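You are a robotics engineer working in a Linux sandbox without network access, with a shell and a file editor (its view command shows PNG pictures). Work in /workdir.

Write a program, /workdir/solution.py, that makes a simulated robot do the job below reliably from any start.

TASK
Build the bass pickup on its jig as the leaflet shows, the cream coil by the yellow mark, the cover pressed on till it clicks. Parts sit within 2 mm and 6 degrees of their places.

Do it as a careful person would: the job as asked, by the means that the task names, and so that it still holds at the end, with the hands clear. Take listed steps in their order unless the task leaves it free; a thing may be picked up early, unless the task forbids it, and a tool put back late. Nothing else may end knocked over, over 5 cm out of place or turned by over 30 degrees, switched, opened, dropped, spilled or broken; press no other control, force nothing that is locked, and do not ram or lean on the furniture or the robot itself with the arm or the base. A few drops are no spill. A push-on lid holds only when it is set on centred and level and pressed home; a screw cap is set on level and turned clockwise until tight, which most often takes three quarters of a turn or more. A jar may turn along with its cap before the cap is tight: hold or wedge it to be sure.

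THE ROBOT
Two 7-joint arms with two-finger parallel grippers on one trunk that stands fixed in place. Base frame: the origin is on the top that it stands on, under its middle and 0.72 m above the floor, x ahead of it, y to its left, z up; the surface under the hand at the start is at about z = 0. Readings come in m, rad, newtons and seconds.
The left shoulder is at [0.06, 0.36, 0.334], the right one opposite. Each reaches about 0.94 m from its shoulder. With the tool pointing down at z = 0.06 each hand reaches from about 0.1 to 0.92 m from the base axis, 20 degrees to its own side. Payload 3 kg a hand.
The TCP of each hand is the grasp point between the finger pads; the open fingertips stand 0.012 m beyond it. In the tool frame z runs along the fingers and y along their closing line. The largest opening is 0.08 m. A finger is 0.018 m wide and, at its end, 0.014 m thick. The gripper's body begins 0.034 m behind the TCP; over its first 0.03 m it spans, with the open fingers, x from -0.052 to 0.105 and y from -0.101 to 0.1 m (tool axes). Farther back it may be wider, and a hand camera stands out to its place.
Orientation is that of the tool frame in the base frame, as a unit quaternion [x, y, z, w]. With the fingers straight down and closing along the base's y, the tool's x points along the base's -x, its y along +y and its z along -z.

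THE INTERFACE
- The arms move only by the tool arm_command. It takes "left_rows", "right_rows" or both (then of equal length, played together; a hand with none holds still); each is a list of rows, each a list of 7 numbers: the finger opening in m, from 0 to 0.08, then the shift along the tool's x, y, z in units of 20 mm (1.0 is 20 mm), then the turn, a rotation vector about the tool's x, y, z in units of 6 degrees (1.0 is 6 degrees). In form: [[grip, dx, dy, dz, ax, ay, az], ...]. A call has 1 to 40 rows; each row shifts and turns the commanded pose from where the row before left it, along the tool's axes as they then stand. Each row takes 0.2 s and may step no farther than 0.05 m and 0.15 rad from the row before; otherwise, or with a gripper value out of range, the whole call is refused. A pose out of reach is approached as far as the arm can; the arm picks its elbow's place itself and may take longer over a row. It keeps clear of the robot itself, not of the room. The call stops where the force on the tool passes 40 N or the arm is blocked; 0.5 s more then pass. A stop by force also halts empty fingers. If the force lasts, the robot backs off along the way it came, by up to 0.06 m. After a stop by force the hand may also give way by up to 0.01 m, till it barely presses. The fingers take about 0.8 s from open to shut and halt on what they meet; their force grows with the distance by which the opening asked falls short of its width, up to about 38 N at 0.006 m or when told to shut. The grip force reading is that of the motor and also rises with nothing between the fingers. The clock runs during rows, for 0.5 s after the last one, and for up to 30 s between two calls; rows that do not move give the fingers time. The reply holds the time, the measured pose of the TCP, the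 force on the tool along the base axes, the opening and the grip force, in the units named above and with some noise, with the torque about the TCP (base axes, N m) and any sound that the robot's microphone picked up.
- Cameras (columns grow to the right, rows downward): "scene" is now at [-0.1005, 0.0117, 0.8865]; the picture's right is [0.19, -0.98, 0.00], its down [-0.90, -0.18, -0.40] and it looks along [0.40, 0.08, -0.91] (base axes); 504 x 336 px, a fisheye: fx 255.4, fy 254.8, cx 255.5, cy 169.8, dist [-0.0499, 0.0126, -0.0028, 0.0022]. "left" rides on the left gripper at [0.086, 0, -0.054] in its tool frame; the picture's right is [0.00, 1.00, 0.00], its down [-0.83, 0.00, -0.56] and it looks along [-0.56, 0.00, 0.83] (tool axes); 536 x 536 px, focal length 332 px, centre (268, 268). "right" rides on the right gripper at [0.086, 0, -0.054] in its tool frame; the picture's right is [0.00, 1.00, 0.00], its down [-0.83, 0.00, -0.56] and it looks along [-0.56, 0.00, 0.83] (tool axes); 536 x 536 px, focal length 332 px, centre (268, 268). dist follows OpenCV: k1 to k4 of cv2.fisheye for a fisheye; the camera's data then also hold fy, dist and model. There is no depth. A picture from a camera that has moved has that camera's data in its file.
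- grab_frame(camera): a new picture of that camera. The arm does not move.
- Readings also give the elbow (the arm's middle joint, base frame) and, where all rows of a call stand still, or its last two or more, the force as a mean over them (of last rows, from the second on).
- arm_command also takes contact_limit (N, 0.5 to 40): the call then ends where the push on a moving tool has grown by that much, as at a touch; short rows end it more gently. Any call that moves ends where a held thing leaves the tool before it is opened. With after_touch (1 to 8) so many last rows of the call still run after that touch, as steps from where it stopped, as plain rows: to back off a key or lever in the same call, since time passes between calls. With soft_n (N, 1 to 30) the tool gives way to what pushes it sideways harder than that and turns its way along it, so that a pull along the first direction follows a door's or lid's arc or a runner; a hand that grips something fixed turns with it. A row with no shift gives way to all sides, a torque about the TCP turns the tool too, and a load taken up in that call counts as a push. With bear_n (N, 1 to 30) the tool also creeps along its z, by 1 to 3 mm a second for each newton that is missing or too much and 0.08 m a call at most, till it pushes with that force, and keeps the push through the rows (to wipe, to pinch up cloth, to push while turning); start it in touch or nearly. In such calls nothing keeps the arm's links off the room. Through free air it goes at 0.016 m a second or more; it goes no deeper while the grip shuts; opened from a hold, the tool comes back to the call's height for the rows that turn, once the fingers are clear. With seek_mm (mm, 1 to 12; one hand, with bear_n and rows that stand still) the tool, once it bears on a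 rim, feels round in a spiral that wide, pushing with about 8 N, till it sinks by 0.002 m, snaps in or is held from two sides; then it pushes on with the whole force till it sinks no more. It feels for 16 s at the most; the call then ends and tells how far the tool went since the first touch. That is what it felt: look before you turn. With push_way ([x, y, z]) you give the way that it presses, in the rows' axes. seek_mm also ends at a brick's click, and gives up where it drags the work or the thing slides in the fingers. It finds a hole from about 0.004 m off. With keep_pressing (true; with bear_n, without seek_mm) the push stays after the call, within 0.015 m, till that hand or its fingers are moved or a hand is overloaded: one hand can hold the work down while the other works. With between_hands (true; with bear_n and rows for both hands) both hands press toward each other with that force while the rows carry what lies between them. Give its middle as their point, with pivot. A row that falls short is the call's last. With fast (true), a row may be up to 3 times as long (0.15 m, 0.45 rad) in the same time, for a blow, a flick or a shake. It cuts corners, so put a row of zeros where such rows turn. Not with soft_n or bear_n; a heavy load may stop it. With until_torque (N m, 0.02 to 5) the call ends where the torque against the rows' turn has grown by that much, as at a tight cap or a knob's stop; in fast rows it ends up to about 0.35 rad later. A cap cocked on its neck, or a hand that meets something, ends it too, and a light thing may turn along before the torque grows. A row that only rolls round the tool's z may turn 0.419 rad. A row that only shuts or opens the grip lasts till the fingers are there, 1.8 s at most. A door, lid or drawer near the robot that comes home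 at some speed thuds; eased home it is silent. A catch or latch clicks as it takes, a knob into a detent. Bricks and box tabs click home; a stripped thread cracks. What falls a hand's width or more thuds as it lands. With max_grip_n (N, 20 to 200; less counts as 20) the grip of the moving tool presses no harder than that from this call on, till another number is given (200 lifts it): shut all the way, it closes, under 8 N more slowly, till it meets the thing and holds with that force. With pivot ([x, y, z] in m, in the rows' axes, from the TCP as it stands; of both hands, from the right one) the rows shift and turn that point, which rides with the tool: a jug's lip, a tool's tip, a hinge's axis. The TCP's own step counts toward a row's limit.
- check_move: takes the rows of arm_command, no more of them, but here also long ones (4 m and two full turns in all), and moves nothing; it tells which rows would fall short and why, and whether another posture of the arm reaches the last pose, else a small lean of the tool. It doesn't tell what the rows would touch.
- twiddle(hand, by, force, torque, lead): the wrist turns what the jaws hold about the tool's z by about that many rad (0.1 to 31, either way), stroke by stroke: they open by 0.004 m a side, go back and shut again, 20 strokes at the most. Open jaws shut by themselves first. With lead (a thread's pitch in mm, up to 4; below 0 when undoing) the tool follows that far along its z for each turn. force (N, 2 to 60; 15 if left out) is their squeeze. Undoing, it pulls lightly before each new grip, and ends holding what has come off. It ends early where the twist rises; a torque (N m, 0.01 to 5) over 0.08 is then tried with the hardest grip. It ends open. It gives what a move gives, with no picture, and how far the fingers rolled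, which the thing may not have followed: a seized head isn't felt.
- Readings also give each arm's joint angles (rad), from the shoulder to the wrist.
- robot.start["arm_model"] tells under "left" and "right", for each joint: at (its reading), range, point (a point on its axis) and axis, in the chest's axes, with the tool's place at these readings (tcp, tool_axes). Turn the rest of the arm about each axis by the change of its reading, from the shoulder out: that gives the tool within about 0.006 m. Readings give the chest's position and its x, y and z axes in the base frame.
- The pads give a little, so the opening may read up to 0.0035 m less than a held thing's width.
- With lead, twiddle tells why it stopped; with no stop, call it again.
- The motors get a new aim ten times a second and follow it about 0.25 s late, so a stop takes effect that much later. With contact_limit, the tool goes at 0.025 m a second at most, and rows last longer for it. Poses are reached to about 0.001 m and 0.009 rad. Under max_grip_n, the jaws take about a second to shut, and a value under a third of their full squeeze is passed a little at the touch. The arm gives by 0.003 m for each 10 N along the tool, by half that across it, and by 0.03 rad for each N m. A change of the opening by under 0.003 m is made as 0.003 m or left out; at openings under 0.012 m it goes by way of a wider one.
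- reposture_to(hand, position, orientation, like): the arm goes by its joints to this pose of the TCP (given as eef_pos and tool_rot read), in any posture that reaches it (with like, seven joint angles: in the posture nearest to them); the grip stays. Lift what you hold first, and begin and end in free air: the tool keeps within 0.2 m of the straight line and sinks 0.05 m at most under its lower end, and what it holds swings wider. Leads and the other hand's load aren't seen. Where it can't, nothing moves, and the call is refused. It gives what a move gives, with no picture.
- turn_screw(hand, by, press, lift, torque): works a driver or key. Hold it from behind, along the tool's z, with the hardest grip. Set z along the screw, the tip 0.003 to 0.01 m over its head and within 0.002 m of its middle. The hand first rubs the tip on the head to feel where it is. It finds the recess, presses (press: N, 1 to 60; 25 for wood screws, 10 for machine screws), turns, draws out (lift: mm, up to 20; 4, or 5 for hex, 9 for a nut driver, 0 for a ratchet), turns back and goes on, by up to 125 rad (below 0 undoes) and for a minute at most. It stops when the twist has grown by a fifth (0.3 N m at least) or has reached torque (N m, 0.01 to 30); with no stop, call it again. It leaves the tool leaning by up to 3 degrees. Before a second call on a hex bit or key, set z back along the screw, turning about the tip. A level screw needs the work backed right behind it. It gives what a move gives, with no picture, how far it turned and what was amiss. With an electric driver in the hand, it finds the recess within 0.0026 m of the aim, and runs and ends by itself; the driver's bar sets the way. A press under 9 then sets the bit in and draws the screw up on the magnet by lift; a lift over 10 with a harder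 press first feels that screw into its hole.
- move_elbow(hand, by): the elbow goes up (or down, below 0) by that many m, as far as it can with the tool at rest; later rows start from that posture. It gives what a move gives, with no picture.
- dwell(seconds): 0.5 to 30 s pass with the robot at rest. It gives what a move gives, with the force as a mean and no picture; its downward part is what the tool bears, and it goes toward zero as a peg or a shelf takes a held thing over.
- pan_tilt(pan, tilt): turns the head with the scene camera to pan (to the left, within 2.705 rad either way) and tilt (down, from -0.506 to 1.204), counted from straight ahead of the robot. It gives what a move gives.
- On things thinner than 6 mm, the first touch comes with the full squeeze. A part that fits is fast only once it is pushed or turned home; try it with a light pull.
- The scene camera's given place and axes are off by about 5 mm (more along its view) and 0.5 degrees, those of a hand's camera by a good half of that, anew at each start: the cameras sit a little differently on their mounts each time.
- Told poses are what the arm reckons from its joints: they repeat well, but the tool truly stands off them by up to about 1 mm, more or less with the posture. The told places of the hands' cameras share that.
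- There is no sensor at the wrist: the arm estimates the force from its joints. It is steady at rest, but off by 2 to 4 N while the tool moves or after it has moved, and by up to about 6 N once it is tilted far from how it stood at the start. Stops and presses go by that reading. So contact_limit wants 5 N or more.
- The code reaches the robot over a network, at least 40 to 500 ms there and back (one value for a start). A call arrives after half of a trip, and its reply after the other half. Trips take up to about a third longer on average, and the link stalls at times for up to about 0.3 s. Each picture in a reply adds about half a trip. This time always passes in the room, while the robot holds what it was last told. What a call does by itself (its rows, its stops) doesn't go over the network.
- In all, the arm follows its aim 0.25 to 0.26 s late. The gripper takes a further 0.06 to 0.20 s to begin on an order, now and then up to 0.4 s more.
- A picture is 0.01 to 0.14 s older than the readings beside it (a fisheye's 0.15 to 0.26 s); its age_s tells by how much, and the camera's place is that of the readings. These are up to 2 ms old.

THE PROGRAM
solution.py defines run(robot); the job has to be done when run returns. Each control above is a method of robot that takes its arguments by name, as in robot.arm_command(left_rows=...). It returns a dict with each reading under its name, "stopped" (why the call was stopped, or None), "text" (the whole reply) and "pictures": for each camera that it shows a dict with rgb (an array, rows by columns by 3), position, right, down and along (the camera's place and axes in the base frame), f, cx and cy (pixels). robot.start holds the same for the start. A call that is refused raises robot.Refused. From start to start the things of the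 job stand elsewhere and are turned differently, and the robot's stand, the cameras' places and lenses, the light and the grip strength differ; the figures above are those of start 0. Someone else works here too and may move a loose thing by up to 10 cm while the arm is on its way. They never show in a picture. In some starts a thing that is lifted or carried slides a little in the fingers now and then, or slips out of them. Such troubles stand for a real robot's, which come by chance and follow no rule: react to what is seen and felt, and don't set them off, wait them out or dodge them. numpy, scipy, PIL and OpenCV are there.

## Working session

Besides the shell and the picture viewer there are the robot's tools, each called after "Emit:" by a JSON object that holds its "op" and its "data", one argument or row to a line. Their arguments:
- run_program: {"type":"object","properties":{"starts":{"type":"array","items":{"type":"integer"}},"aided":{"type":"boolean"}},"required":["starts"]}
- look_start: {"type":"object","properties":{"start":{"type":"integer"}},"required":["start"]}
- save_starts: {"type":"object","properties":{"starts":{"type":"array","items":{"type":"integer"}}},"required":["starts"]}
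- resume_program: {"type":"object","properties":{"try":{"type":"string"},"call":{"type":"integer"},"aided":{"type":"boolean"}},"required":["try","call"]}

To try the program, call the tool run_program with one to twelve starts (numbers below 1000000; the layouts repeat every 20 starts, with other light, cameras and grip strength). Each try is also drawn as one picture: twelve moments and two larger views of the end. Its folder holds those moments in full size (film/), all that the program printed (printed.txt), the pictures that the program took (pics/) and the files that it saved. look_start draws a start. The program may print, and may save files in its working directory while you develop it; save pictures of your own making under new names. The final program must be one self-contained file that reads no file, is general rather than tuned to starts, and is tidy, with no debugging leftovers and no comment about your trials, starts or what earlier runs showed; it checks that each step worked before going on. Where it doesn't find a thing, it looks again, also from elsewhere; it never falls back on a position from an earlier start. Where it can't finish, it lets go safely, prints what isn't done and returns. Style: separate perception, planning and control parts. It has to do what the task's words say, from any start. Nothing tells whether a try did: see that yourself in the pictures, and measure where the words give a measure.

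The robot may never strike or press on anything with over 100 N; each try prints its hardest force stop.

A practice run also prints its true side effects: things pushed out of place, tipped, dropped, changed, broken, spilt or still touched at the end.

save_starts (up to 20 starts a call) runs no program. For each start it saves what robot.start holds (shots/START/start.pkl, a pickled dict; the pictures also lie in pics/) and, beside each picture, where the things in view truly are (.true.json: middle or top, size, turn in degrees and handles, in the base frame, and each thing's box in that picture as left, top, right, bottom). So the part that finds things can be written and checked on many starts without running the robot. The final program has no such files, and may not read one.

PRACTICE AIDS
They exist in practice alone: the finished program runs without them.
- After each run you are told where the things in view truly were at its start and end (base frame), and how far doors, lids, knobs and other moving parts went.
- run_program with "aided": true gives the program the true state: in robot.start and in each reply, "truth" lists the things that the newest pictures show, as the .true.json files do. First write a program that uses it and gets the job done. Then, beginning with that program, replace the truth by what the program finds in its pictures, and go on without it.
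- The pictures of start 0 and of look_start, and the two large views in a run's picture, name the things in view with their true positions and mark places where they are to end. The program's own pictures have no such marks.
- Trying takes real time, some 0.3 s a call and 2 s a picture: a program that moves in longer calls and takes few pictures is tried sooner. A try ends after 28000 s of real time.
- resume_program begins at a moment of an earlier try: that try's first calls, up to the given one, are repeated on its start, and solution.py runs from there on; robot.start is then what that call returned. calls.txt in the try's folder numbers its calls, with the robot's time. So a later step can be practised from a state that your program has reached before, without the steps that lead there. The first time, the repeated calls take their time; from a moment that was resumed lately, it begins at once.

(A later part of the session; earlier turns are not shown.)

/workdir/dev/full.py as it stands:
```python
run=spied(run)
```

```bash
cd /workdir && cat src/g_control.py src/e_kinematics.py src/b_parts.py
```

```text
# ======================================================================== control: one arm

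WIDE_OPEN = 0.08
TOUCH = 8.0


class Slipped(Setback):
    """A thing has left the fingers."""

    def __init__(self, thing):
        super().__init__(f"the {thing.part.name} slipped out of the fingers")
        self.thing = thing


class Arm:
    """Moves one arm and keeps track of its readings, of the pose that it was last told and of what it holds."""

    def __init__(self, robot, side):
        self.robot, self.side = robot, side
        self.kinematics = Kinematics(robot.start, side)
        self.opening, self.held, self.parked, self.pose = WIDE_OPEN, None, False, None
        self._read(robot.start)
        self.aim = self.pose
        self.camera = Camera(robot.start["pictures"][side], self.pose)

    def _read(self, reply):
        self.text, before = reply.get("text") or "", self.pose
        self.pose = shift(*reply[f"{self.side}_eef_pos"])
        self.pose[:3, :3] = Rotation.from_quat(reply[f"{self.side}_tool_rot"]).as_matrix()
        self.gap, self.joints = reply[f"{self.side}_finger_gap"], reply[f"{self.side}_joint angles"]
        self.force = np.array(reply.get(f"{self.side}_mean force", reply[f"{self.side}_contact_force"]))
        arrived = not reply.get("stopped") and "out of reach" not in self.text
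        if not arrived:
            self.aim = self.pose
        if self.held and (self.gap < 3 * MM or "left the tool" in self.text):
            behind = shift(*np.clip((before - self.pose)[:3, 3] / 2, -0.05, 0.05))
            lost, self.held = Thing(self.held.part, behind @ self.pose @ self.held.pose), None
            raise Slipped(lost)
        return arrived

    def _rows(self, poses, stride, swing):
        rows, start = [], self.aim
        for pose in poses:
            way = step_of(inverse(start) @ pose)
            count = int(np.ceil(max(distance(start, pose) / stride, angle(start, pose) / swing, 1)))
            for i in range(count):
                step = step_of(inverse(nudge(way * i / count)) @ nudge(way * (i + 1) / count))
                rows.append([float(self.opening), *(step[:3] / 0.02).tolist(), *(np.degrees(step[3:]) / 6).tolist()])
            start = pose
        return rows

    def follow(self, poses, stride=0.04, **limits):
        """Goes through the poses on straight lines and tells whether it got to the end."""
        rows = self._rows(poses, stride, 8)
        self.aim = poses[-1]
        return all(self._read(self.robot.arm_command(**{f"{self.side}_rows": rows[first:first + 40]}, **limits))
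                   for first in range(0, len(rows), 40))

    def can_follow(self, poses):
        rows = self._rows(poses[::-1][::len(poses) // 40 + 1][::-1], 1.0, 180)
        return "every row is in reach" in self.robot.check_move(**{f"{self.side}_rows": rows})["text"]

    def move(self, *poses, stride=0.04):
        if not self.follow(poses, stride):
            raise Setback(f"the {self.side} arm was stopped on its way")

    def feel(self, pose, stride):
        """Goes toward a pose, slowly at the end, until the tool touches something, and tells how far short that was."""
        back = (self.aim - pose)[:3, 3]
        easing = [shift(*unit(back) * left) @ pose for left in np.arange(4, 0, -1) * MM if left < np.linalg.norm(back)]
        return 0.0 if self.follow([*easing, pose], stride, contact_limit=TOUCH) else distance(self.pose, pose)

    def grip(self, opening):
        self.opening, self.held = opening, None
        self.follow([self.aim] * 3)

    def let_go(self, opening, sway=0.0):
        """Opens and eases off upward. Fingers that rub on something leave it behind if they sway along it as they rise."""
        self.grip(opening)
        swings = [1, -1, 1, -1, 1, -1, 1, -0.5, 0.25, 0]
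        self.move(*(raised(self.aim, i * MM) @ shift(sway * swing) for i, swing in enumerate(swings)), stride=0.004)

    def reposture(self, pose, posture=None):
        """Goes a long way through free air, into a known posture."""
        posture = self.kinematics.posture(pose) if posture is None else posture
        reply = self.robot.reposture_to(hand=self.side, position=pose[:3, 3].tolist(), like=posture.tolist(),
                                        orientation=Rotation.from_matrix(pose[:3, :3]).as_quat().tolist())
        self.aim = pose
        if not self._read(reply):
            raise Setback(f"the {self.side} arm was stopped on its way")

    def look(self):
        """Takes a view with the arm at rest. Further moves count from where it has come to rest."""
        self._read(self.robot.dwell(seconds=0.5))
        self.aim = self.pose
        picture = self.robot.grab_frame(camera=self.side)["pictures"][self.side]
        return View(picture, self.camera, self.pose[:3, 3], self.gap)


# ======================================================================== planning: what the arms reach

class Kinematics:
    """One arm's joints, as the robot describes them."""

    def __init__(self, start, side):
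        model = start["arm_model"][side]
        chest = shift(*start["chest position"])
        chest[:3, :3] = np.transpose(start["chest axes"])
        self.zero = np.array(model["at"])
        self.low, self.high = np.transpose(model["range"])
        self.points = carry(chest, model["point"])
        self.axes = unit(np.array(model["axis"]) @ chest[:3, :3].T)
        tool = shift(*model["tcp"])
        tool[:3, :3] = Rotation.from_matrix(np.transpose(model["tool_axes"])).as_matrix()
        self.tool = chest @ tool
        self.shoulder, self.sense = self.points[0], np.sign(self.axes[0, 2])
        self.inward = -np.sign(self.shoulder[1])

    def forward(self, joints):
        """The tool's pose, and a point on each joint's axis with that axis."""
        pose, points, axes = np.eye(4), [], []
        for point, axis, change in zip(self.points, self.axes, joints - self.zero):
            points.append(carry(pose, point))
            axes.append(pose[:3, :3] @ axis)
            joint = nudge(np.r_[point, axis * change])
            joint[:3, 3] -= joint[:3, :3] @ point
            pose = pose @ joint
        return pose @ self.tool, np.array(points), np.array(axes)

    def bearing(self, point):
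        return np.degrees(np.arctan2(point[1] - self.shoulder[1], point[0] - self.shoulder[0]))

    def heading(self, pose):
        """The pose's heading, counted so that it never jumps within the wrist's range."""
        middle = self.bearing(pose[:3, 3]) - self.sense * np.degrees(self.low[6] + self.high[6]) / 2
        return middle + wrap(heading_of(pose) - middle)

    def awkwardness(self, pose):
        """One for each quarter turn of the hand from facing across the table, and more where the arm is folded up."""
        stretch = np.linalg.norm(pose[:2, 3] - self.shoulder[:2])
        return abs(self.heading(pose) - 90 * self.inward) / 90 + max(0.385 - stretch, 0) / 0.015

    def posture(self, pose):
        """Joint angles that reach the pose with the elbow up, or None."""
        bearing = self.bearing(pose[:3, 3])
        base, roll = np.radians([bearing, bearing - self.heading(pose)]) * self.sense
        margin = np.array([0.1, 0.1, 0.1, 0.06, 0.1, 0.1, 0.15])
        low, high = self.low + margin, self.high - margin
        low[3] = 0.95
        for swing in (0.0, 0.5, -0.5):
            joints = np.array([base - swing, 0.2, swing, 2.2, 0.0, 0.7, roll])
            for _ in range(40):
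                reached, points, axes = self.forward(joints)
                twist = cv2.Rodrigues(pose[:3, :3] @ reached[:3, :3].T)[0].ravel()
                error = np.r_[pose[:3, 3] - reached[:3, 3], 0.3 * twist]
                if np.linalg.norm(error) < 1e-4:
                    return joints
                jacobian = np.vstack([np.cross(axes, reached[:3, 3] - points).T, 0.3 * axes.T])
                step = jacobian.T @ np.linalg.solve(jacobian @ jacobian.T + 1e-4 * np.eye(6), error)
                joints = np.clip(joints + step * min(1.0, 0.3 / np.abs(step).max()), low, high)
        return None


# ======================================================================== the parts
# A flat part's frame lies in the middle of its underside, x along its length, z up.
# A pole piece's frame lies in its middle, z along its axis. Figures here are in millimetres.

PINS = [(x, y) for x in (-39.5, 39.5) for y in (-12.0, 12.0)]
BORES = (-28.5, -9.5, 9.5, 28.5)
RACK_HOLES = [(x, y) for x in (-95.0, -61.0, -27.0, 7.0) for y in (-23.0, 23.0)]
RESTS = [(-80, 5), (-30, 5), (38, 3), (82, 3)]
TOP = [(0, 0, 1), (0, 0, 1)]


def line(start, end, faces=TOP, spacing=3.0, radius=0.0):
    """Samples of a straight edge, one per row: point, tangent, the normals of the two faces that
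    meet there, and a radius that is not zero where the edge is the outline of a round rod."""
    start, end = np.array(start, float), np.array(end, float)
    count = max(2, round(np.linalg.norm(end - start) / spacing))
    return [[*(start + (end - start) * (i + 0.5) / count) * MM, *unit(end - start), *faces[0], *faces[1], radius * MM]
            for i in range(count)]


def circle(x, y, z, radius, count, facing=1):
    return [[(x + radius * np.cos(a)) * MM, (y + radius * np.sin(a)) * MM, z * MM, -np.sin(a), np.cos(a), 0,
             0, 0, facing, 0, 0, facing, 0] for a in (np.arange(count) + 0.5) * 2 * np.pi / count]


def polygon(corners, z, spacing=3.0):
    return [row for a, b in zip(corners, corners[1:] + corners[:1]) for row in line((*a, z), (*b, z), TOP, spacing)]


def rectangle(length, width, z, spacing=3.0):
    x, y = length / 2, width / 2
    return polygon([(-x, -y), (x, -y), (x, y), (-x, y)], z, spacing)


def rim(length, width, z, spacing=3.0):
    """The upper edges of a box, each seen together with its top or its side."""
    return [[*row[:9], row[4], -row[3], 0, 0] for row in rectangle(length, width, z, spacing)]


def skirt(length, width, z=0.0, spacing=6.0):
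    """The lower edges of a box, each seen only together with its side."""
    rows = rectangle(length, width, z, spacing)
    return [[*row[:6], row[4], -row[3], 0, row[4], -row[3], 0, 0] for row in rows]


def rod(x, y, low, high, radius, spacing):
    return [row for side in (-1, 1) for row in line((x, y, low), (x, y, high), TOP, spacing, side * radius)]


def holes(places, z, radius, count):
    return [row for x, y in places for row in circle(x, y, z, radius, count)]


def plate_edges():
    rows = holes(PINS, 2, 1.95, 10)
    for side in (-1, 1):
        rows += line((side * 45.2, -23, 2), (side * 45.2, 23, 2))
        rows += line((-34, side * 23.7, 8), (34, side * 23.7, 8)) + line((-34, side * 21.9, 8), (34, side * 21.9, 8), spacing=6)
        rows += line((37, side * 24, 2), (44, side * 24, 2)) + line((-37, side * 24, 2), (-44, side * 24, 2))
    return rows


def bar_edges():
    rows = skirt(67.8, 12.3)
    for side in (-1, 1):
        rows += line((-33, side * 6.15, 6), (33, side * 6.15, 6), [(0, 0, 1), (0, side, 0)])
        rows += line((side * 33.9, -5, 6), (side * 33.9, 5, 6), spacing=0.6)
    return rows


def coil_edges():
    return (rim(88.6, 23.6, 13) + skirt(88.6, 23.6) + holes([(x, 0) for x in BORES], 13, 4.5, 12)
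            + holes([(-39.5, 0), (39.5, 0)], 13, 1.6, 8))


def cover_edges():
    return (rim(95.6, 53.6, 23) + skirt(95.6, 53.6, 0.6) + holes(PINS, 23, 1.8, 6)
            + holes([(x, y) for x in BORES for y in (-12, 12)], 23, 4.95, 10))


def jig_edges():
    mark = polygon([(-14.8, -44.2), (14.8, -44.2), (0, -30.95)], 20.2, 1.5)
    return rectangle(140.7, 89.8, 18.85) + mark + [row for x, y in PINS for row in rod(1.009 * x, 1.009 * y, 23, 46, 1.59, 3)]


def pole_edges():
    ends = [[*row[:9], row[4], -row[3], 0, 0] for end in (-1, 1) for row in circle(0, 0, end * 10.8, 4.5, 16, end)]
    return ends + rod(0, 0, -10, 10, 4.75, 3)


def pole_board_edges():
    rack = polygon([(-111, -37), (24, -37), (24, 37), (-111, 37)], 16, 4)
    return rack + holes(RACK_HOLES, 16, 5, 8) + rectangle(240, 125, 8, 5)


def coil_board_edges():
    rests = [row for x, half in RESTS[2:] for side in (-half, half) for y in (-55, -33)
             for row in line((x + side, y, 16), (x + side, y + 8, 16), spacing=1.5)]
    return rests + rectangle(240, 170, 8, 6)


def block(length, width, low, high, x=0.0, y=0.0):
    return box((x - length / 2, x + length / 2), (y - width / 2, y + width / 2), (low, high))


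def patch(xs, ys, z):
    return [(x, y, z) for x in xs for y in ys]


class Part:
    """A kind of thing: its size, its edges, some points that show its colour and the boxes that it fills."""

    def __init__(self, name, size, edges, spots=(), boxes=None):
        self.name, (self.length, self.width, self.height) = name, np.array(size) * MM
        self.edges, self.spots = np.array(edges, float), np.array(spots, float) * MM
        self.plan = self.edges[(self.edges[:, 12] == 0) & (self.edges[:, 8] > 0.5)]
        self.boxes = np.array(boxes or [block(size[0], size[1], 0, size[2])])
        self.top = corners_of(self.boxes[0])[:, 2].max()


ALONG = range(-30, 31, 10)
JIG = Part("jig", (140, 90, 20), jig_edges(), patch((-3, 0, 3), (-41, -38), 20),
           [block(140, 90, 0, 20)] + [block(3, 3, 20, 53, *pin) for pin in PINS])
POLE_BOARD = Part("pole board", (240, 125, 16), pole_board_edges(), (), [block(240, 125, 0, 8), block(135, 74, 8, 16, -43.5)])
COIL_BOARD = Part("coil board", (240, 170, 16), coil_board_edges(), (),
                  [block(240, 170, 0, 8)] + [block(2 * half, 30, 8, 16, x, -40) for x, half in RESTS])
PLATE = Part("base plate", (90, 48, 8), plate_edges(), patch(ALONG, (-16, 16), 2),
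             [block(90, 48, 0, 2), block(70, 2, 2, 8, y=-23), block(70, 2, 2, 8, y=23)])
BAR = Part("ferrite bar", (68, 12, 6), bar_edges(), patch(ALONG, (-2, 2), 6))
CREAM, RED = (Part(f"{colour} coil", (88, 23.5, 13), coil_edges(), patch(ALONG, (-8.3, 8.3), 13)) for colour in ("cream", "red"))
SILVER, GOLD = (Part(f"{colour} pole piece", (9.5, 9.5, 22), pole_edges(), patch((-2, 0, 2), (-2, 0, 2), 11),
                     [block(9, 9, -11, 11)]) for colour in ("silver", "gold"))
COVER = Part("cover", (96, 54, 23), cover_edges(), patch(ALONG, (-22, 0, 22), 23),
             [block(96, 54, 9, 23)] + [block(96, 2, 0, 9, y=y) for y in (-26, 26)] + [block(2, 54, 0, 9, x) for x in (-47, 47)])
FLAT_PARTS = (COVER, RED, CREAM, PLATE, BAR)
POLES = (SILVER, GOLD)
BOARDS = (POLE_BOARD, COIL_BOARD)
JIG_GREY = np.array(patch(range(-60, 61, 20), (-25, 0, 30), 20)) * MM
JIG_MARK = block(26, 12, 20, 20, y=-39)
PIN_TIPS = 53 * MM
TABLE = block(3000, 3000, -100, 0)

# The gripper in its tool frame; a finger's y counts from the face of its pad.
FINGER = np.array([box((-9, 9), (0, 14), (-6, 12)), box((-10, 10), (6, 20), (-13, -6)), box((-12, 12), (7, 27), (-38, -13))])
HAND = np.array([box((-17, 17), (-100, 100), (-50, -34)), box((-30, 30), (-100, 100), (-100, -50)),
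                 box((-52, 0), (-22, 22), (-100, -46)), box((0, 106), (-23, 23), (-90, -42)),
                 box((-48, 48), (-48, 48), (-290, -100))])
FINGERTIP = 12 * MM


def fingers(opening):
    one = shift(y=opening / 2) @ FINGER
    return np.concatenate([one, turn("z", 180) @ one])
```

```bash
cd /workdir && cat src/a_geometry.py src/c_vision.py; cat dev/t46.py dev/t45.py dev/inject2.py
```

```text
"""Builds the bass pickup on its jig: base plate, ferrite bar, coils, pole pieces and cover."""
import contextlib
import copy
import itertools
from dataclasses import dataclass

import cv2
import numpy as np
from scipy import fft, ndimage, optimize
from scipy.spatial.transform import Rotation

MM = 0.001
UP = np.array([0.0, 0.0, 1.0])


class Setback(Exception):
    """Something went wrong that another attempt may put right."""


class Impasse(Exception):
    """The job can't go on."""


# ======================================================================== geometry
# A pose is a 4 x 4 matrix. Lengths are in metres and angles in degrees.

def shift(x=0.0, y=0.0, z=0.0):
    pose = np.eye(4)
    pose[:3, 3] = x, y, z
    return pose


def turn(axis, degrees):
    pose = np.eye(4)
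    i, j = {"x": (1, 2), "y": (2, 0), "z": (0, 1)}[axis]
    c, s = np.cos(np.radians(degrees)), np.sin(np.radians(degrees))
    pose[i, i], pose[i, j], pose[j, i], pose[j, j] = c, -s, s, c
    return pose


def nudge(step):
    """The pose for three shifts and a rotation vector."""
    pose = shift(*step[:3])
    pose[:3, :3] = cv2.Rodrigues(np.asarray(step[3:], float))[0]
    return pose


def step_of(pose):
    """The inverse of nudge."""
    return np.r_[pose[:3, 3], Rotation.from_matrix(pose[:3, :3]).as_rotvec()]


def inverse(pose):
    result = np.eye(4)
    result[:3, :3] = pose[:3, :3].T
    result[:3, 3] = -pose[:3, :3].T @ pose[:3, 3]
    return result


def carry(pose, points):
    return np.asarray(points) @ pose[:3, :3].T + pose[:3, 3]


def unit(vectors):
    return vectors / np.maximum(np.linalg.norm(vectors, axis=-1, keepdims=True), 1e-12)


def wrap(degrees, period=360.0):
    return (degrees + period / 2) % period - period / 2


def yaw_of(pose):
    return np.degrees(np.arctan2(pose[1, 0], pose[0, 0]))


def tilt_of(pose):
    return np.degrees(np.arccos(np.clip(pose[2, 2], -1, 1)))


def distance(a, b):
    return np.linalg.norm(a[:3, 3] - b[:3, 3])


def angle(a, b):
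    return np.degrees(np.arccos(np.clip((np.trace(a[:3, :3].T @ b[:3, :3]) - 1) / 2, -1, 1)))


def mismatch(a, b):
    """How far apart two poses put a point that lies 40 mm from their origin."""
    return np.hypot(distance(a, b), 0.04 * np.radians(angle(a, b)))


def tool_down(position, heading, pitch=0.0):
    """Fingers down and the camera facing along heading; pitch makes the camera look more steeply."""
    return shift(*position) @ turn("z", heading) @ turn("y", 180 + pitch)


def heading_of(tool):
    return np.degrees(np.arctan2(-tool[0, 1], tool[1, 1]))


def raised(pose, height):
    return shift(z=height) @ pose


def at_height(pose, height):
    return raised(pose, height - pose[2, 3])


def at_least(pose, height):
    return at_height(pose, max(height, pose[2, 3]))


def box(x, y, z):
    """A box between pairs of bounds in mm: the pose of its middle, with axes as long as its half edges."""
    low, high = np.transpose([x, y, z]) * MM
    return shift(*(low + high) / 2) @ np.diag([*(high - low) / 2, 1.0])


def corners_of(block):
    return carry(block, list(itertools.product((-1, 1), repeat=3)))


def separation(first, second):
    """The gap between each of the first boxes and each of the second; below zero where they overlap."""
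    a, b = np.broadcast_arrays(np.swapaxes(first[:, None, :3], -1, -2), np.swapaxes(second[None, :, :3], -1, -2))
    edges, between = np.concatenate([a[..., :3, :], b[..., :3, :]], -2), b[..., 3:, :] - a[..., 3:, :]
    crossed = np.cross(a[..., :3, None, :], b[..., None, :3, :]).reshape(*a.shape[:2], 9, 3)
    axes = np.swapaxes(unit(np.concatenate([edges, crossed + 1e-11], -2)), -1, -2)
    return (np.abs(between @ axes).sum(-2) - np.abs(edges @ axes).sum(-2)).max(-1)


# ======================================================================== perception: matching edges

def sample(image, pixels):
    """The image's values at fractional pixel positions (zero outside of it)."""
    flat = np.asarray(pixels, np.float32).reshape(-1, 2)
    padded = np.concatenate([flat, np.zeros((-len(flat) % 256, 2), np.float32)]).reshape(-1, 256, 2)
    values = cv2.remap(image, padded, None, cv2.INTER_LINEAR).reshape(len(padded) * 256, -1)
    return values[:len(flat)].reshape(*np.shape(pixels)[:-1], -1)


def blur(image, sigma):
    return cv2.GaussianBlur(image, (0, 0), sigma)


def gradients(image):
    return [cv2.Scharr(image, cv2.CV_32F, dx, 1 - dx, scale=1 / 32) for dx in (1, 0)]


def edge_field(gx, gy, floor):
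    """Edge directions as doubled angles: of length one on a clear edge, near zero in noise."""
    xx, yy, xy = (gx * gx).sum(-1), (gy * gy).sum(-1), (gx * gy).sum(-1)
    strength = xx + yy
    total = 0.5 * strength + 0.5 * cv2.dilate(strength, np.ones((3, 3), np.uint8)) + floor
    return np.dstack([(xx - yy) / total, 2 * xy / total])


def tint(rgb):
    """Brightness, redness and yellowness on a logarithmic scale."""
    red, green, blue = cv2.split(np.log(rgb + 10))
    return np.dstack([(red + green + blue) / 3, 3 * (red - green), red + green - 2 * blue])


def camera_pose(picture):
    pose = shift(*picture["position"])
    pose[:3, :3] = Rotation.from_matrix(np.column_stack([picture["right"], picture["down"], picture["along"]])).as_matrix()
    return pose


class Camera:
    """Where a hand camera is told to sit on its tool, the correction found for that, and how it shows grey."""

    def __init__(self, picture, tool):
        self.mount = inverse(tool) @ camera_pose(picture)
        self.correction = np.eye(4)
        self.grey = np.zeros(3, np.float32)
        self.calibrated = False


class View:
    """A hand camera's picture, prepared for matching edges."""

    def __init__(self, picture, camera, tool_position, gap):
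        self.camera = camera
        self.tool = camera_pose(picture) @ inverse(camera.mount)
        self.tool[:3, 3] = tool_position
        self.focal, self.centre = picture["f"], np.array([picture["cx"], picture["cy"]]) - 0.5
        self.rgb = np.asarray(picture["rgb"], np.float32)
        tone = np.sqrt(blur(self.rgb, 0.7) + 6.0)
        red, green, blue = cv2.split(tone)
        self.tone = np.dstack([tone.mean(-1), blur(red - green, 0.8), blur((red + green) / 2 - blue, 0.8)])
        self.gx, self.gy = gradients(self.tone)
        self.noise = float(np.median((self.gx ** 2 + self.gy ** 2).sum(-1)[::3, ::3])) + 2e-4
        self.tint = tint(blur(self.rgb, 0.9))
        self.free = np.zeros(self.rgb.shape[:2], np.float32)
        self.free[4:-24, 4:-4] = 1
        self._cover(self.tool @ fingers(gap))
        columns, rows = np.meshgrid(*(np.arange(n, dtype=np.float32) for n in self.rgb.shape[1::-1]))
        rays = unit(np.dstack([columns - self.centre[0], rows - self.centre[1], np.full_like(rows, self.focal)]))
        self.steep = rays @ self.pose[2, :3] < -0.55
        self._fields = {0: edge_field(self.gx, self.gy, 8 * self.noise) * self.free[..., None]}

    @property
    def pose(self):
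        return self.tool @ self.camera.mount @ self.camera.correction

    def project(self, points):
        local = carry(inverse(self.pose), points)
        return local[..., :2] / np.maximum(local[..., 2:], 0.005) * self.focal + self.centre

    def unproject(self, pixel, heights):
        """The points at several heights that a pixel may show."""
        eye = self.pose
        ray = eye[:3, :3] @ np.r_[pixel - self.centre, self.focal]
        return eye[:3, 3] + np.outer((heights - eye[2, 3]) / min(ray[2], -1.0), ray)

    def field(self, sigma):
        if sigma not in self._fields:
            self._fields[sigma] = blur(self._fields[0], sigma) * np.float32(np.hypot(1.0, sigma / 1.3))
        return self._fields[sigma]

    def without(self, boxes):
        """The same view, blind to what the boxes cover."""
        view = copy.copy(self)
        view._cover(boxes)
        return view

    def _cover(self, boxes):
        covered = np.zeros(self.free.shape, np.uint8)
        for block in boxes:
            pixels = np.clip(self.project(corners_of(block)), -4000, 4000)
            cv2.fillConvexPoly(covered, cv2.convexHull(np.round(pixels).astype(np.int32)), 1)
        self.free = self.free * (1 - cv2.dilate(covered, np.ones((7, 7), np.uint8)))


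def outline(view, edges, poses):
    """For one pose or many: the edge samples' places, pixels, picture normals and visibility."""
    turned = np.swapaxes(poses[..., :3, :3], -1, -2)
    points, tangents = edges[:, :3] @ turned + poses[..., None, :3, 3], edges[:, 3:6] @ turned
    to_eye = unit(view.pose[:3, 3] - points)
    facing = np.maximum((edges[:, 6:9] @ turned * to_eye).sum(-1), (edges[:, 9:12] @ turned * to_eye).sum(-1))
    radius = edges[:, 12:]
    if radius.any():
        across = np.cross(tangents, to_eye)
        points = points + radius * unit(across)
        facing = np.where(radius[:, 0] != 0, np.linalg.norm(across, axis=-1) - 0.1, facing)
    pixels = view.project(points)
    along = unit(view.project(points + 0.2 * MM * tangents) - pixels)
    seen = np.clip((facing - 0.08) / 0.15, 0, 1) * sample(view.free, pixels)[..., 0]
    return points, pixels, along[..., ::-1] * [1, -1], seen


def agreement(views, edges, poses, sigma=0):
    """How well the pictures' edges follow the model's, from about 0 (chance) to 1."""
    total = weight = 0.0
    for view in views:
        _, pixels, normals, seen = outline(view, edges, poses)
        field = sample(view.field(sigma), pixels)
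        nx, ny = normals[..., 0], normals[..., 1]
        total = total + (seen * np.minimum(field[..., 0] * (nx * nx - ny * ny) + field[..., 1] * 2 * nx * ny, 1)).sum(-1)
        weight = weight + seen.sum(-1)
    return total / np.maximum(weight, 0.3 * len(edges) * min(len(views), 3))


def tint_at(views, points):
    """The median tint of the points, against the jig's grey."""
    tints = []
    for view in views:
        pixels = view.project(points)
        tints += list((sample(view.tint, pixels) - view.camera.grey)[sample(view.free, pixels)[:, 0] > 0.9])
    return np.median(tints, 0) if tints else np.full(3, np.nan)


def edge_offsets(view, pixels, normals, reach):
    """Along each normal: how far off the nearest clear edge is in pixels, and how clear it is."""
    steps = np.arange(-reach - 0.5, reach + 0.75, 0.5)
    probes = pixels[:, None] + steps[:, None] * normals[:, None]
    gx, gy = sample(view.gx, probes), sample(view.gy, probes)
    nx, ny = normals[:, None, :1], normals[:, None, 1:]
    across, along = ((gx * nx + gy * ny) ** 2).sum(-1), ((gy * nx - gx * ny) ** 2).sum(-1)
    clear = np.maximum(across - 2 * along, 0) / (across + along + 8 * view.noise) * sample(view.free, probes)[..., 0]
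    slope = ndimage.convolve1d(np.sqrt(across), [0.25, 0.5, 0.25], axis=1, mode="nearest")
    before, here, after = slope[:, :-2], slope[:, 1:-1], slope[:, 2:]
    clear = clear[:, 1:-1] * ((here >= before) & (here > after))
    best = np.arange(len(pixels)), (clear * here ** 0.3 * np.exp(-0.7 * (steps[1:-1] / reach) ** 2)).argmax(1)
    peak = 0.25 * (before - after)[best] / np.minimum((before - 2 * here + after)[best], -1e-9)
    return steps[1:-1][best[1]] + np.clip(peak, -0.25, 0.25), clear[best]


def edge_equations(view, edges, pose, reach):
    """Weighted linear equations that tie edge offsets to small moves of the part and the camera."""
    points, pixels, normals, seen = outline(view, edges, pose)
    offsets, clear = edge_offsets(view, pixels, normals, reach)
    weights = np.sqrt(seen * clear / (1 + (offsets / (0.45 * reach)) ** 2) ** 2)
    eye = view.pose
    in_camera, in_part = carry(inverse(eye), points), carry(inverse(pose), points)
    depth = in_camera[:, 2:]
    pull = np.c_[normals, -(normals * in_camera[:, :2]).sum(1, keepdims=True) / depth] * view.focal / depth
    pull_on_part = pull @ eye[:3, :3].T @ pose[:3, :3]
    by_part = np.c_[pull_on_part, np.cross(in_part, pull_on_part)]
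    by_camera = -np.c_[pull, np.cross(in_camera, pull)]
    return by_part * weights[:, None], by_camera * weights[:, None], offsets * weights


def leeway(x, y, z, about_x, about_y, about_z):
    """How far a pose may be off along its own axes (mm) and about them (degrees)."""
    return np.maximum(np.r_[np.array([x, y, z]) * MM, np.radians([about_x, about_y, about_z])], 1e-7)


def refine(views, edges, pose, slack, prior=None, reaches=(4, 3, 2, 1.5, 1.5)):
    """Pulls a pose that is nearly right onto the pictures' edges."""
    prior = pose if prior is None else prior
    for reach in reaches:
        by_part, _, offsets = map(np.concatenate, zip(*(edge_equations(view, edges, pose, reach) for view in views)))
        step = np.linalg.solve(by_part.T @ by_part + np.diag(slack ** -2.0),
                               by_part.T @ offsets - step_of(inverse(prior) @ pose) / slack ** 2)
        pose = pose @ nudge(step)
    return pose


def search(views, edges, pose, slack, sigmas=(3, 3, 1.5, 1.5), count=160):
    """Finds the best match near a rough pose by sampling ever more narrowly around it."""
    random = np.random.default_rng(0)
    edges = edges[random.permutation(len(edges))[:90]]
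    mean, spread = np.zeros(6), np.eye(6)
    for sigma in sigmas:
        trials = np.vstack([mean, random.multivariate_normal(mean, spread, count)])
        moves = np.tile(np.eye(4), (len(trials), 1, 1))
        moves[:, :3, 3] = trials[:, :3] * slack[:3]
        moves[:, :3, :3] = Rotation.from_rotvec(trials[:, 3:] * slack[3:]).as_matrix()
        scores = agreement(views, edges, pose @ moves, sigma) - 0.002 * (trials ** 2).sum(1)
        best = trials[np.argsort(-scores)[:count // 10]]
        spread = 0.7 * (best - mean).T @ (best - mean) / len(best) + 0.15 * spread
        mean = best[:len(best) // 2].mean(0)
    return pose @ nudge(mean * slack)


def refine_with_camera(camera, views, edges, pose, slack):
    """Like refine, but the camera's correction is fitted along with the pose."""
    prior, slack = pose, np.r_[slack, leeway(4, 4, 4, 0.5, 0.5, 0.5)]
    for reach in (8, 6, 4, 3, 2, 1.5, 1.5, 1.5):
        by_part, by_camera, offsets = map(np.concatenate, zip(*(edge_equations(view, edges, pose, reach) for view in views)))
        both = np.c_[by_part, by_camera]
        drift = np.r_[step_of(inverse(prior) @ pose), step_of(camera.correction)]
        step = np.linalg.solve(both.T @ both + np.diag(slack ** -2.0), both.T @ offsets - drift / slack ** 2)
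        pose, camera.correction = pose @ nudge(step[:6]), camera.correction @ nudge(step[6:])
    return pose


from common import *
from t45 import surveys
def lenient(views,part,pose,mm=0.5):
    tot=w=0
    for v in views:
        p=refine([v],part.edges,pose,leeway(mm,mm,0,0,0,0),reaches=(4,3,2))
        s=outline(v,part.edges,p)[3].sum();tot+=agreement([v],part.edges,p)*max(s,.3*len(part.edges));w+=s
    return tot/max(w,.3*len(part.edges)*min(3,len(views)))
P={p.name:p for p in FLAT_PARTS+BOARDS+POLES}
for run in sorted(sum((glob.glob('/workdir/runs/'+a) for a in sys.argv[1:]),[])):
    run=run.split('/')[-1]
    try: st=pickle.load(open(f'/workdir/runs/{run}/state0.pkl','rb'))
    except: continue
    S=surveys(run);o=[];offs=[];ps=[]
    for side,ns in zip((-1,1),S):
        vs=[rview(run,n) for n in ns];off=0
        for name,pose,sc in st['loose']:
            part=P[name]
            if (pose[1,3]-st['jig'][1,3])*side<0: continue
            if part in POLES: ps.append(sc);continue
            o.append(f"{name[:3]} {sc*100:.0f}/{lenient(vs,part,pose)*100:.0f}")
            if part in (CREAM,COVER): off=max(distance(pose,refine([v],part.edges,pose,leeway(2,2,0,0,0,0))) for v in vs)
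        offs.append(round(float(off)*1000,1))
    print(run[1:].replace('start',''),offs,' '.join(o),'poles',len(ps),'%.2f'%min(ps))
from common import *
import re
def surveys(run):
    L=open(f'/workdir/runs/{run}/log.txt').read().splitlines()
    pics=[];res=[]
    for l in L:
        m=re.match(r'  #(\d+) PIC',l)
        if m: pics.append(int(m.group(1)))
        if l.startswith(('SURVEY','JIG ')): pics=[]
        if l.startswith('STOCK'): res.append(pics);pics=[]
    return res
if __name__=='__main__':
    run='034_start12'
    ns=surveys(run)[1];vs=[rview(run,n) for n in ns]
    t=match(vs,CREAM,shift(.380,.245,.008)@turn('z',40),LOOKS[CREAM].slack)
    print(ns,t.score,fmt(t.pose),tint_at(vs,carry(t.pose,CREAM.spots)),[tint_at([v],carry(t.pose,CREAM.spots)) for v in vs],vs[0].camera.grey)
    sheet([draw(v,[(CREAM.edges,t.pose)],330,pad=30,g=1) for v in vs],5)
# dev only: drops parts on purpose at a random moment of the carry
import random as _rnd
_INJ=dict(rows=None,left={},part=None)
def _arm_it(s,g):
    p=g.thing.part;n=_INJ['left'].setdefault(p,2 if p in POLES else 1)
    _INJ['rows']=_rnd.randint(2,16) if n>0 and _rnd.random()<(0.4 if p in POLES else 0.8) else None
    _INJ['part']=p
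_wrap(Job,'take',before=_arm_it)
_follow=Arm.follow
def _f(self,poses,stride=0.04,**limits):
    if _INJ['rows'] is not None and self.held and limits: _INJ['rows']=None
    if _INJ['rows'] is not None and self.held:
        rows=self._rows(poses,stride,8);n=_INJ['rows']
        if n>=len(rows): _INJ['rows']-=len(rows)
        else:
            _INJ['rows']=None;_INJ['left'][_INJ['part']]-=1
            rows=(rows+[[0]*7,[0]*7,[0]*7])[:n+3]
            for r in rows[n:]: r[0]=self.gap+0.008
            log('INJECT',_INJ['part'].name,n)
            self.robot.arm_command(**{f"{self.side}_rows":rows})
            self.robot.arm_command(**{f"{self.side}_rows":[[self.gap+0.008,0,0,-1,0,0,0]]})
            r=dict(self.robot.arm_command(**{f"{self.side}_rows":[[0]*7]*3}));r['stopped']='injected';r['text']+=' left the tool'
            return self._read(r)
    return _follow(self,poses,stride,**limits)
Arm.follow=_f
def _tr(r,s,*a):
    p=_INJ.get('part')
    if p: log('TRUE',[(np.round(np.array(t['centre'])*1000).tolist(),t['yaw'],t['tilt']) for t in (SPY.truth or []) if p.name in t['name']])
_wrap(Bench,'take_stock',after=_tr)
_run0=run
def _run1(robot): _INJ.update(rows=None,left={},part=None);_run0(robot)
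run=spied(_run1)
```

```bash
cd /workdir && cat dev/common.py dev/b.sh dev/build.py dev/li.sh dev/lc.sh; ls dev; ls runs/034_start12 | head -20; ls runs | tail -60 | tr '\n' ' '
```

```text
import pickle,sys,glob,time
sys.path.insert(0,'/workdir/dev')
from ds import *
from PIL import Image
for _f in sorted(glob.glob('/workdir/src/*.py')): exec(compile(open(_f).read(),_f,'exec'))
np.set_printoptions(suppress=True,linewidth=200,precision=2)
def cam(s,side):
    st=pickle.load(open(f'/workdir/shots/{s}/start.pkl','rb'))
    T=shift(*st[side+'_eef_pos']);T[:3,:3]=Rotation.from_quat(st[side+'_tool_rot']).as_matrix()
    return Camera(st['pictures'][side],T)
def ccam(s,side):
    c=cam(s,side);c.correction=pickle.load(open('/workdir/data/cal.pkl','rb'))[s,side][0];return c
def view(s,n,c):
    d=load(s,n);return View(list(d['pictures'].values())[0],c,d['tool'][:3,3],d['gap'])
def thing(s,name): return [t for t in truth(s) if name in t['name']][0]
def tpose(t,z=None): return shift(*t['centre'][:2],t['foot_top_z'][0] if z is None else z)@turn('z',t['yaw'])
def gam(rgb,g=0.55): return np.ascontiguousarray((255*(np.clip(rgb,0,255)/255.)**g).astype(np.uint8))
def draw(v,items,size=400,pad=14,g=0.55,full=False):
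    px=[outline(v,e,p) for e,p in items]
    allp=np.concatenate([p[1] for p in px]) if px else np.zeros((1,2))
    c=(allp.min(0)+allp.max(0))/2;h=min((allp.max(0)-allp.min(0)).max()/2+pad,400)
    if full: c=np.array([267.5,267.5]);h=268
    k=size/(2*h);M=np.array([[k,0,size/2-k*c[0]],[0,k,size/2-k*c[1]]])
    im=cv2.warpAffine(gam(v.rgb,g),M,(size,size),flags=cv2.INTER_CUBIC)
    for i,(_,p,n,sn) in enumerate(px):
        for q in (p[sn>0.3]-c)*k+size/2: cv2.circle(im,(int(q[0]*8),int(q[1]*8)),7,[(0,255,255),(255,0,255),(0,255,0),(255,255,0)][i%4],-1,cv2.LINE_AA,3)
    return im
def sheet(ims,cols,f='/tmp/m.png'):
    ims=list(ims);h=max(i.shape[0] for i in ims);w=max(i.shape[1] for i in ims)
    W=np.zeros((h*((len(ims)+cols-1)//cols),w*cols,3),np.uint8)
    for k,i in enumerate(ims): W[h*(k//cols):h*(k//cols)+i.shape[0],w*(k%cols):w*(k%cols)+i.shape[1]]=i
    Image.fromarray(W).save(f)
def label(im,t): cv2.putText(im,str(t),(3,14),0,0.45,(255,255,0),1,cv2.LINE_AA);return im
def fmt(T): s=step_of(T);return np.r_[s[:3]*1000,np.degrees(s[3:])].round(2)
def rload(run,n):
    d=pickle.load(open(glob.glob(f'/workdir/runs/{run}')[0]+f'/v{n:04d}.pkl','rb'));d['picture']['rgb']=cv2.imdecode(d['picture']['rgb'],-1);return d
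def rview(run,n,camera=None):
    d=rload(run,n);c=Camera.__new__(Camera);c.mount,c.correction=d['camera'][:2];c.grey=d['camera'][2] if len(d['camera'])>2 else np.zeros(3,np.float32)
    v=View(d['picture'],camera or c,np.array(d['pos']),d['gap']);v.truth=d['truth'];v.side=d['side'];return v
def rnums(run): return sorted(int(f[-8:-4]) for f in glob.glob(f'/workdir/runs/{run}/v*.pkl'))
#!/bin/sh
cd /workdir && python dev/build.py dev/spy.py dev/hooks.py ${1:-dev/full.py}
import sys,glob
s=''.join(open(f).read() for f in sorted(glob.glob('/workdir/src/*.py')))
for f in sys.argv[1:]: s+='\n'+open(f).read()
open('/workdir/solution.py','w').write(s.rstrip()+'\n')
compile(s,'solution.py','exec')
#!/bin/sh
# short story of a run
grep -E "^(=====|INJECT|PRINT|GRASP|HANDOVER|LAYDOWN|TRUE|Traceback)" /workdir/runs/$1/log.txt | sed 's/  */ /g; s/\[ /[/g; s/ pole piece//g; s/\.0,/,/g; s/\.0\]/]/g; s/ hold .*//; s/ yaw [-0-9.]*//' | uniq | cut -c1-${2:-170}
#!/bin/sh
# log lines between two call numbers
awk -v a=$2 -v b=$3 '/^  #/{n=substr($1,2)+0} n>=a&&n<=b' /workdir/runs/$1/log.txt | sed 's/  */ /g; s/\[ /[/g; s/ hand would fall short://; s/the arm would meet the robot.s body/body/; s/; no clear.*//; s/arm_c //; s/, / /g; s/contact_limit/cl/; s/the force on the tool changed by as much as was asked; the/touch/; s/ e \[.*//' | grep -v "PIC\|every row" | cut -c1-${4:-250}
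b.sh
build.py
calls.sh
collect_v0.py
collect_v1.py
common.py
ctl0.py
dims.py
ds.py
ed.py
endtruth.py
estat.py
full.py
hooks.py
inject.py
inject2.py
kin0.py
lc.sh
lg.sh
lg2.sh
li.sh
lib0.py
mont.py
probe16.py
probe17.py
probe_drag.py
proto1.py
proto2.py
resume.py
show.py
spy.py
surveys.py
t1.py
t10.py
t11.py
t12.py
t13.py
t14.py
t15.py
t16.py
t17.py
t18.py
t19.py
t2.py
t20.py
t21.py
t22.py
t23.py
t24.py
t25.py
t26.py
t27.py
t28.py
t29.py
t3.py
t30.py
t31.py
t32.py
t33.py
t34.py
t35.py
t36.py
t37.py
t38.py
t4.py
t40.py
t41.py
t42.py
t43.py
t44.py
t45.py
t46.py
t5.py
t6.py
t7.py
t8.py
t9.py
util.py
calls.txt
film
film.png
log.txt
pics
printed.txt
solution.py
state0.pkl
state1.pkl
state2.pkl
v0006.pkl
v0010.pkl
v0014.pkl
v0018.pkl
v0022.pkl
v0026.pkl
v0030.pkl
v0034.pkl
v0039.pkl
v0044.pkl
024_start13 024_start15 024_start16 024_start17 024_start18 024_start7 025_start18 026_start18 027_start17 028_start11 029_start13 030_start20 030_start21 030_start22 030_start25 030_start26 030_start27 030_start29 030_start34 030_start36 030_start37 030_start38 030_start39 031_start39 032_start40 032_start43 032_start44 032_start48 032_start50 032_start51 032_start52 032_start53 032_start55 032_start57 032_start58 032_start59 033_start41 033_start42 033_start45 033_start46 033_start47 033_start49 033_start54 033_start56 033_start60 033_start63 033_start71 033_start77 034_start0 034_start1 034_start10 034_start12 034_start16 034_start19 034_start2 034_start3 034_start4 034_start5 034_start8 034_start9 
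```

```bash
cd /workdir/dev && cat ds.py hooks.py spy.py | head -170
```

```text
import pickle,glob,numpy as np
def load(s,n): return pickle.load(open(f'/workdir/data/{s}/{n}.pkl','rb'))
def truth(s):
    out={}
    for f in sorted(glob.glob(f'/workdir/data/{s}/*.pkl')):
        for t in pickle.load(open(f,'rb'))['truth']:
            if not any(k[0]==t['name'] and np.linalg.norm(np.array(k[1])-t['centre'])<0.003 for k in out): out[(t['name'],tuple(t['centre']))]=t
    return list(out.values())
import builtins as _b
def print(*a):
    if not str(a[0]).startswith("Setback") or "_INJ" not in globals(): _b.print(f"#{SPY.n}",*a)
    log("PRINT",*a)
def _truth_near(part,pose):
    T=[t for t in (SPY.truth or []) if part.name in t['name']]
    if not T: return ''
    c=carry(pose,[0,0,0 if part in POLES else part.height/2]) if part is not JIG else carry(pose,[0,0,.0265])
    t=min(T,key=lambda t:np.linalg.norm(c-t['centre']))
    return f"err {((c-t['centre'])*1000).round(1)} yaw {wrap(yaw_of(pose)-t['yaw'],180) if part not in POLES else 0:.1f} tilt {tilt_of(pose):.1f}/{t['tilt']}"
def _d(t): return t and f"{t.part.name} {(t.pose[:3,3]*1000).round(1)} s{t.score:.2f} {_truth_near(t.part,t.pose)}"
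def _wrap(owner,name,before=None,after=None):
    f=owner[name] if isinstance(owner,dict) else getattr(owner,name)
    def g(*a,**k):
        if before: before(*a,**k)
        r=f(*a,**k)
        if after: after(r,*a,**k)
        return r
    if isinstance(owner,dict): owner[name]=g
    else: setattr(owner,name,g)
_G=globals();_last={}
_wrap(_G,'match',after=lambda r,*a:_last.update(prev=_last.get('m'),m=r))
_wrap(Job,'fit',before=lambda s,st:log('=====',st.part.name,st.seat[:3,3]*1000))
_wrap(Job,'take',before=lambda s,g:log('GRASP',s.arm.side,_d(g.thing),g.onward,'cost',round(g.cost,1),'open',round(g.opening*1000,1),'pitch',g.pitch,'hold',(g.hold[:3,3]*1000).round(),'head',round(heading_of(g.tool()))))
_wrap(Job,'measure_jig',after=lambda r,s:log('JIG',s.arm.side,_d(s.bench.jig),fmt(s.arm.camera.correction)))
_wrap(Job,'survey',before=lambda s,*a:log('SURVEY',a))
_wrap(Job,'hand_over',before=lambda s,*a:log('HANDOVER'))
_wrap(Job,'lay_down',before=lambda s,*a:log('LAYDOWN'))
_wrap(Job,'jig_in_place',before=lambda s,v:_last.update(j=s.bench.jig.pose),after=lambda r,s,v:log('JIGCHECK',r,round(_last['m'].score,2),fmt(inverse(_last['j'])@_last['m'].pose)[[0,1,5]],_truth_near(JIG,s.bench.jig.pose)))
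_wrap(Bench,'take_stock',after=lambda r,s,*a:log('STOCK',*[f"{t.part.name[:6]}{(t.pose[:3,3]*1000).round().astype(int).tolist()}t{tilt_of(t.pose):.0f}s{t.score:.2f}" for t in s.loose]))
_wrap(_G,'second_look',after=lambda r,v,t:log('SECOND',bool(r),round(agreement(v[-1:],t.part.edges,_last['m'].pose),2),fmt(inverse(t.pose)@_last['m'].pose),_truth_near(t.part,_last['m'].pose)))
_wrap(_G,'in_hand',after=lambda r,v,t:log('INHAND',round(_last['prev'].score,2),round(_last['m'].score,2),fmt(inverse(t.pose)@r.pose),'slid',fmt(inverse(v.tool@t.pose)@_last['m'].pose),_truth_near(t.part,v.tool@r.pose)))
_wrap(_G,'on_seat',after=lambda r,v,p,seat:log('SEAT',p.name,r and (round(r.score,2),fmt(inverse(seat)@r.pose)),tint_at(v,carry(seat,p.spots)).round(2),_truth_near(p,seat)))
def _e(r,s,reply):
    if hasattr(s,'aim') and _LOG and _LOG[-1].startswith(f'  #{SPY.n} '): _LOG[-1]+=' e '+str(np.r_[(s.pose[:3,3]-s.aim[:3,3])*1000,fmt(inverse(s.aim)@s.pose)[3:]].round(1).tolist())
_wrap(Arm,'_read',after=_e)
def _save_state(s,step):
    b=s.bench
    st=dict(call=SPY.n,k=len(b.done),loose=[(t.part.name,t.pose,t.score) for t in b.loose],jig=b.jig.pose,backdrop=b.backdrop,arm=s.arm.side,last_seen={p.name:v for p,v in b.last_seen.items()},
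      arms={a.side:dict(kin=a.kinematics.__dict__,cam=a.camera.__dict__,own={k:v for k,v in a.__dict__.items() if k not in('robot','kinematics','camera')},jig=s.jig_seen_by.get(a)) for a in (s.left,s.right)})
    _pk.dump(st,open(f'state{len(b.done)}.pkl','wb'))
_wrap(Job,'fit',before=_save_state)
import pickle as _pk, time as _tm, traceback as _tb
_LOG=[]
def log(*a):
    with np.printoptions(suppress=True,linewidth=200,precision=4): _LOG.append(' '.join(str(x) for x in a))
def fmt(T): s=step_of(T);return np.r_[s[:3]*1000,np.degrees(s[3:])].round(2)
class Spy:
    """dev only: logs calls, saves pictures"""
    def __init__(s,robot):
        s._r=robot;s.start=robot.start;s.Refused=robot.Refused;s.n=0;s.truth=robot.start.get('truth');s.last=robot.start
    def __getattr__(s,name):
        f=getattr(s._r,name)
        def g(**k):
            s.n+=1
            try: r=f(**k)
            except s._r.Refused as e:
                log(f'  #{s.n}',name,'REFUSED',str(e)[:200]);raise
            if r.get('truth') is not None: s.truth=r['truth']
            if name=='grab_frame':
                c=k['camera'];d=dict(r['pictures'][c]);d['rgb']=cv2.imencode('.png',d['rgb'])[1]
                _pk.dump(dict(side=c,picture=d,pos=s.last.get(c+'_eef_pos'),gap=s.last.get(c+'_finger_gap'),truth=r.get('truth'),camera=(CAMS[c].mount,CAMS[c].correction,CAMS[c].grey) if c in CAMS else None),open(f'v{s.n:04d}.pkl','wb'))
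                log(f'  #{s.n} PIC',c)
            elif name=='check_move': log(f'  #{s.n} check',r['text'][:150])
            else:
                s.last=r
                side=k.get('hand') or ('left' if 'left_rows' in k else 'right' if 'right_rows' in k else None)
                extra=[l for l in r['text'].splitlines() if l and not l.startswith(('left_','right_','time_s','chest','head pan','left joints','right joints','stopped'))]
                if side: log(f'  #{s.n}',name[:5],side[0],f"t={r['time_s']:.1f}",(np.array(r[side+'_eef_pos'])*1000).round(1),'F',r.get(side+'_mean force',r[side+'_contact_force']),'gap',round(r[side+'_finger_gap']*1000,1),r[side+'_finger_force'],{a:b for a,b in k.items() if a not in('left_rows','right_rows','hand','position','orientation','like')} or '','q',np.round(r[side+'_joint angles'],2).tolist(),(r['stopped'] or '')[:90],' | '.join(extra)[:300])
                elif extra: log(f'  #{s.n}',name,' | '.join(extra)[:300])
            return r
        return g
CAMS={}
_arm_init=Arm.__init__
def _init(self,robot,side): _arm_init(self,robot,side);CAMS[side]=self.camera
Arm.__init__=_init
def spied(fn):
    def run(robot):
        global SPY
        _LOG.clear();CAMS.clear();t=_tm.process_time()
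        SPY=Spy(robot)
        try: fn(SPY)
        except Exception: print(_tb.format_exc()[-900:]);log(_tb.format_exc())
        finally:
            log('cpu',_tm.process_time()-t,'calls',SPY.n)
            open('log.txt','w').write('\n'.join(_LOG)+'\n')
    return run
```

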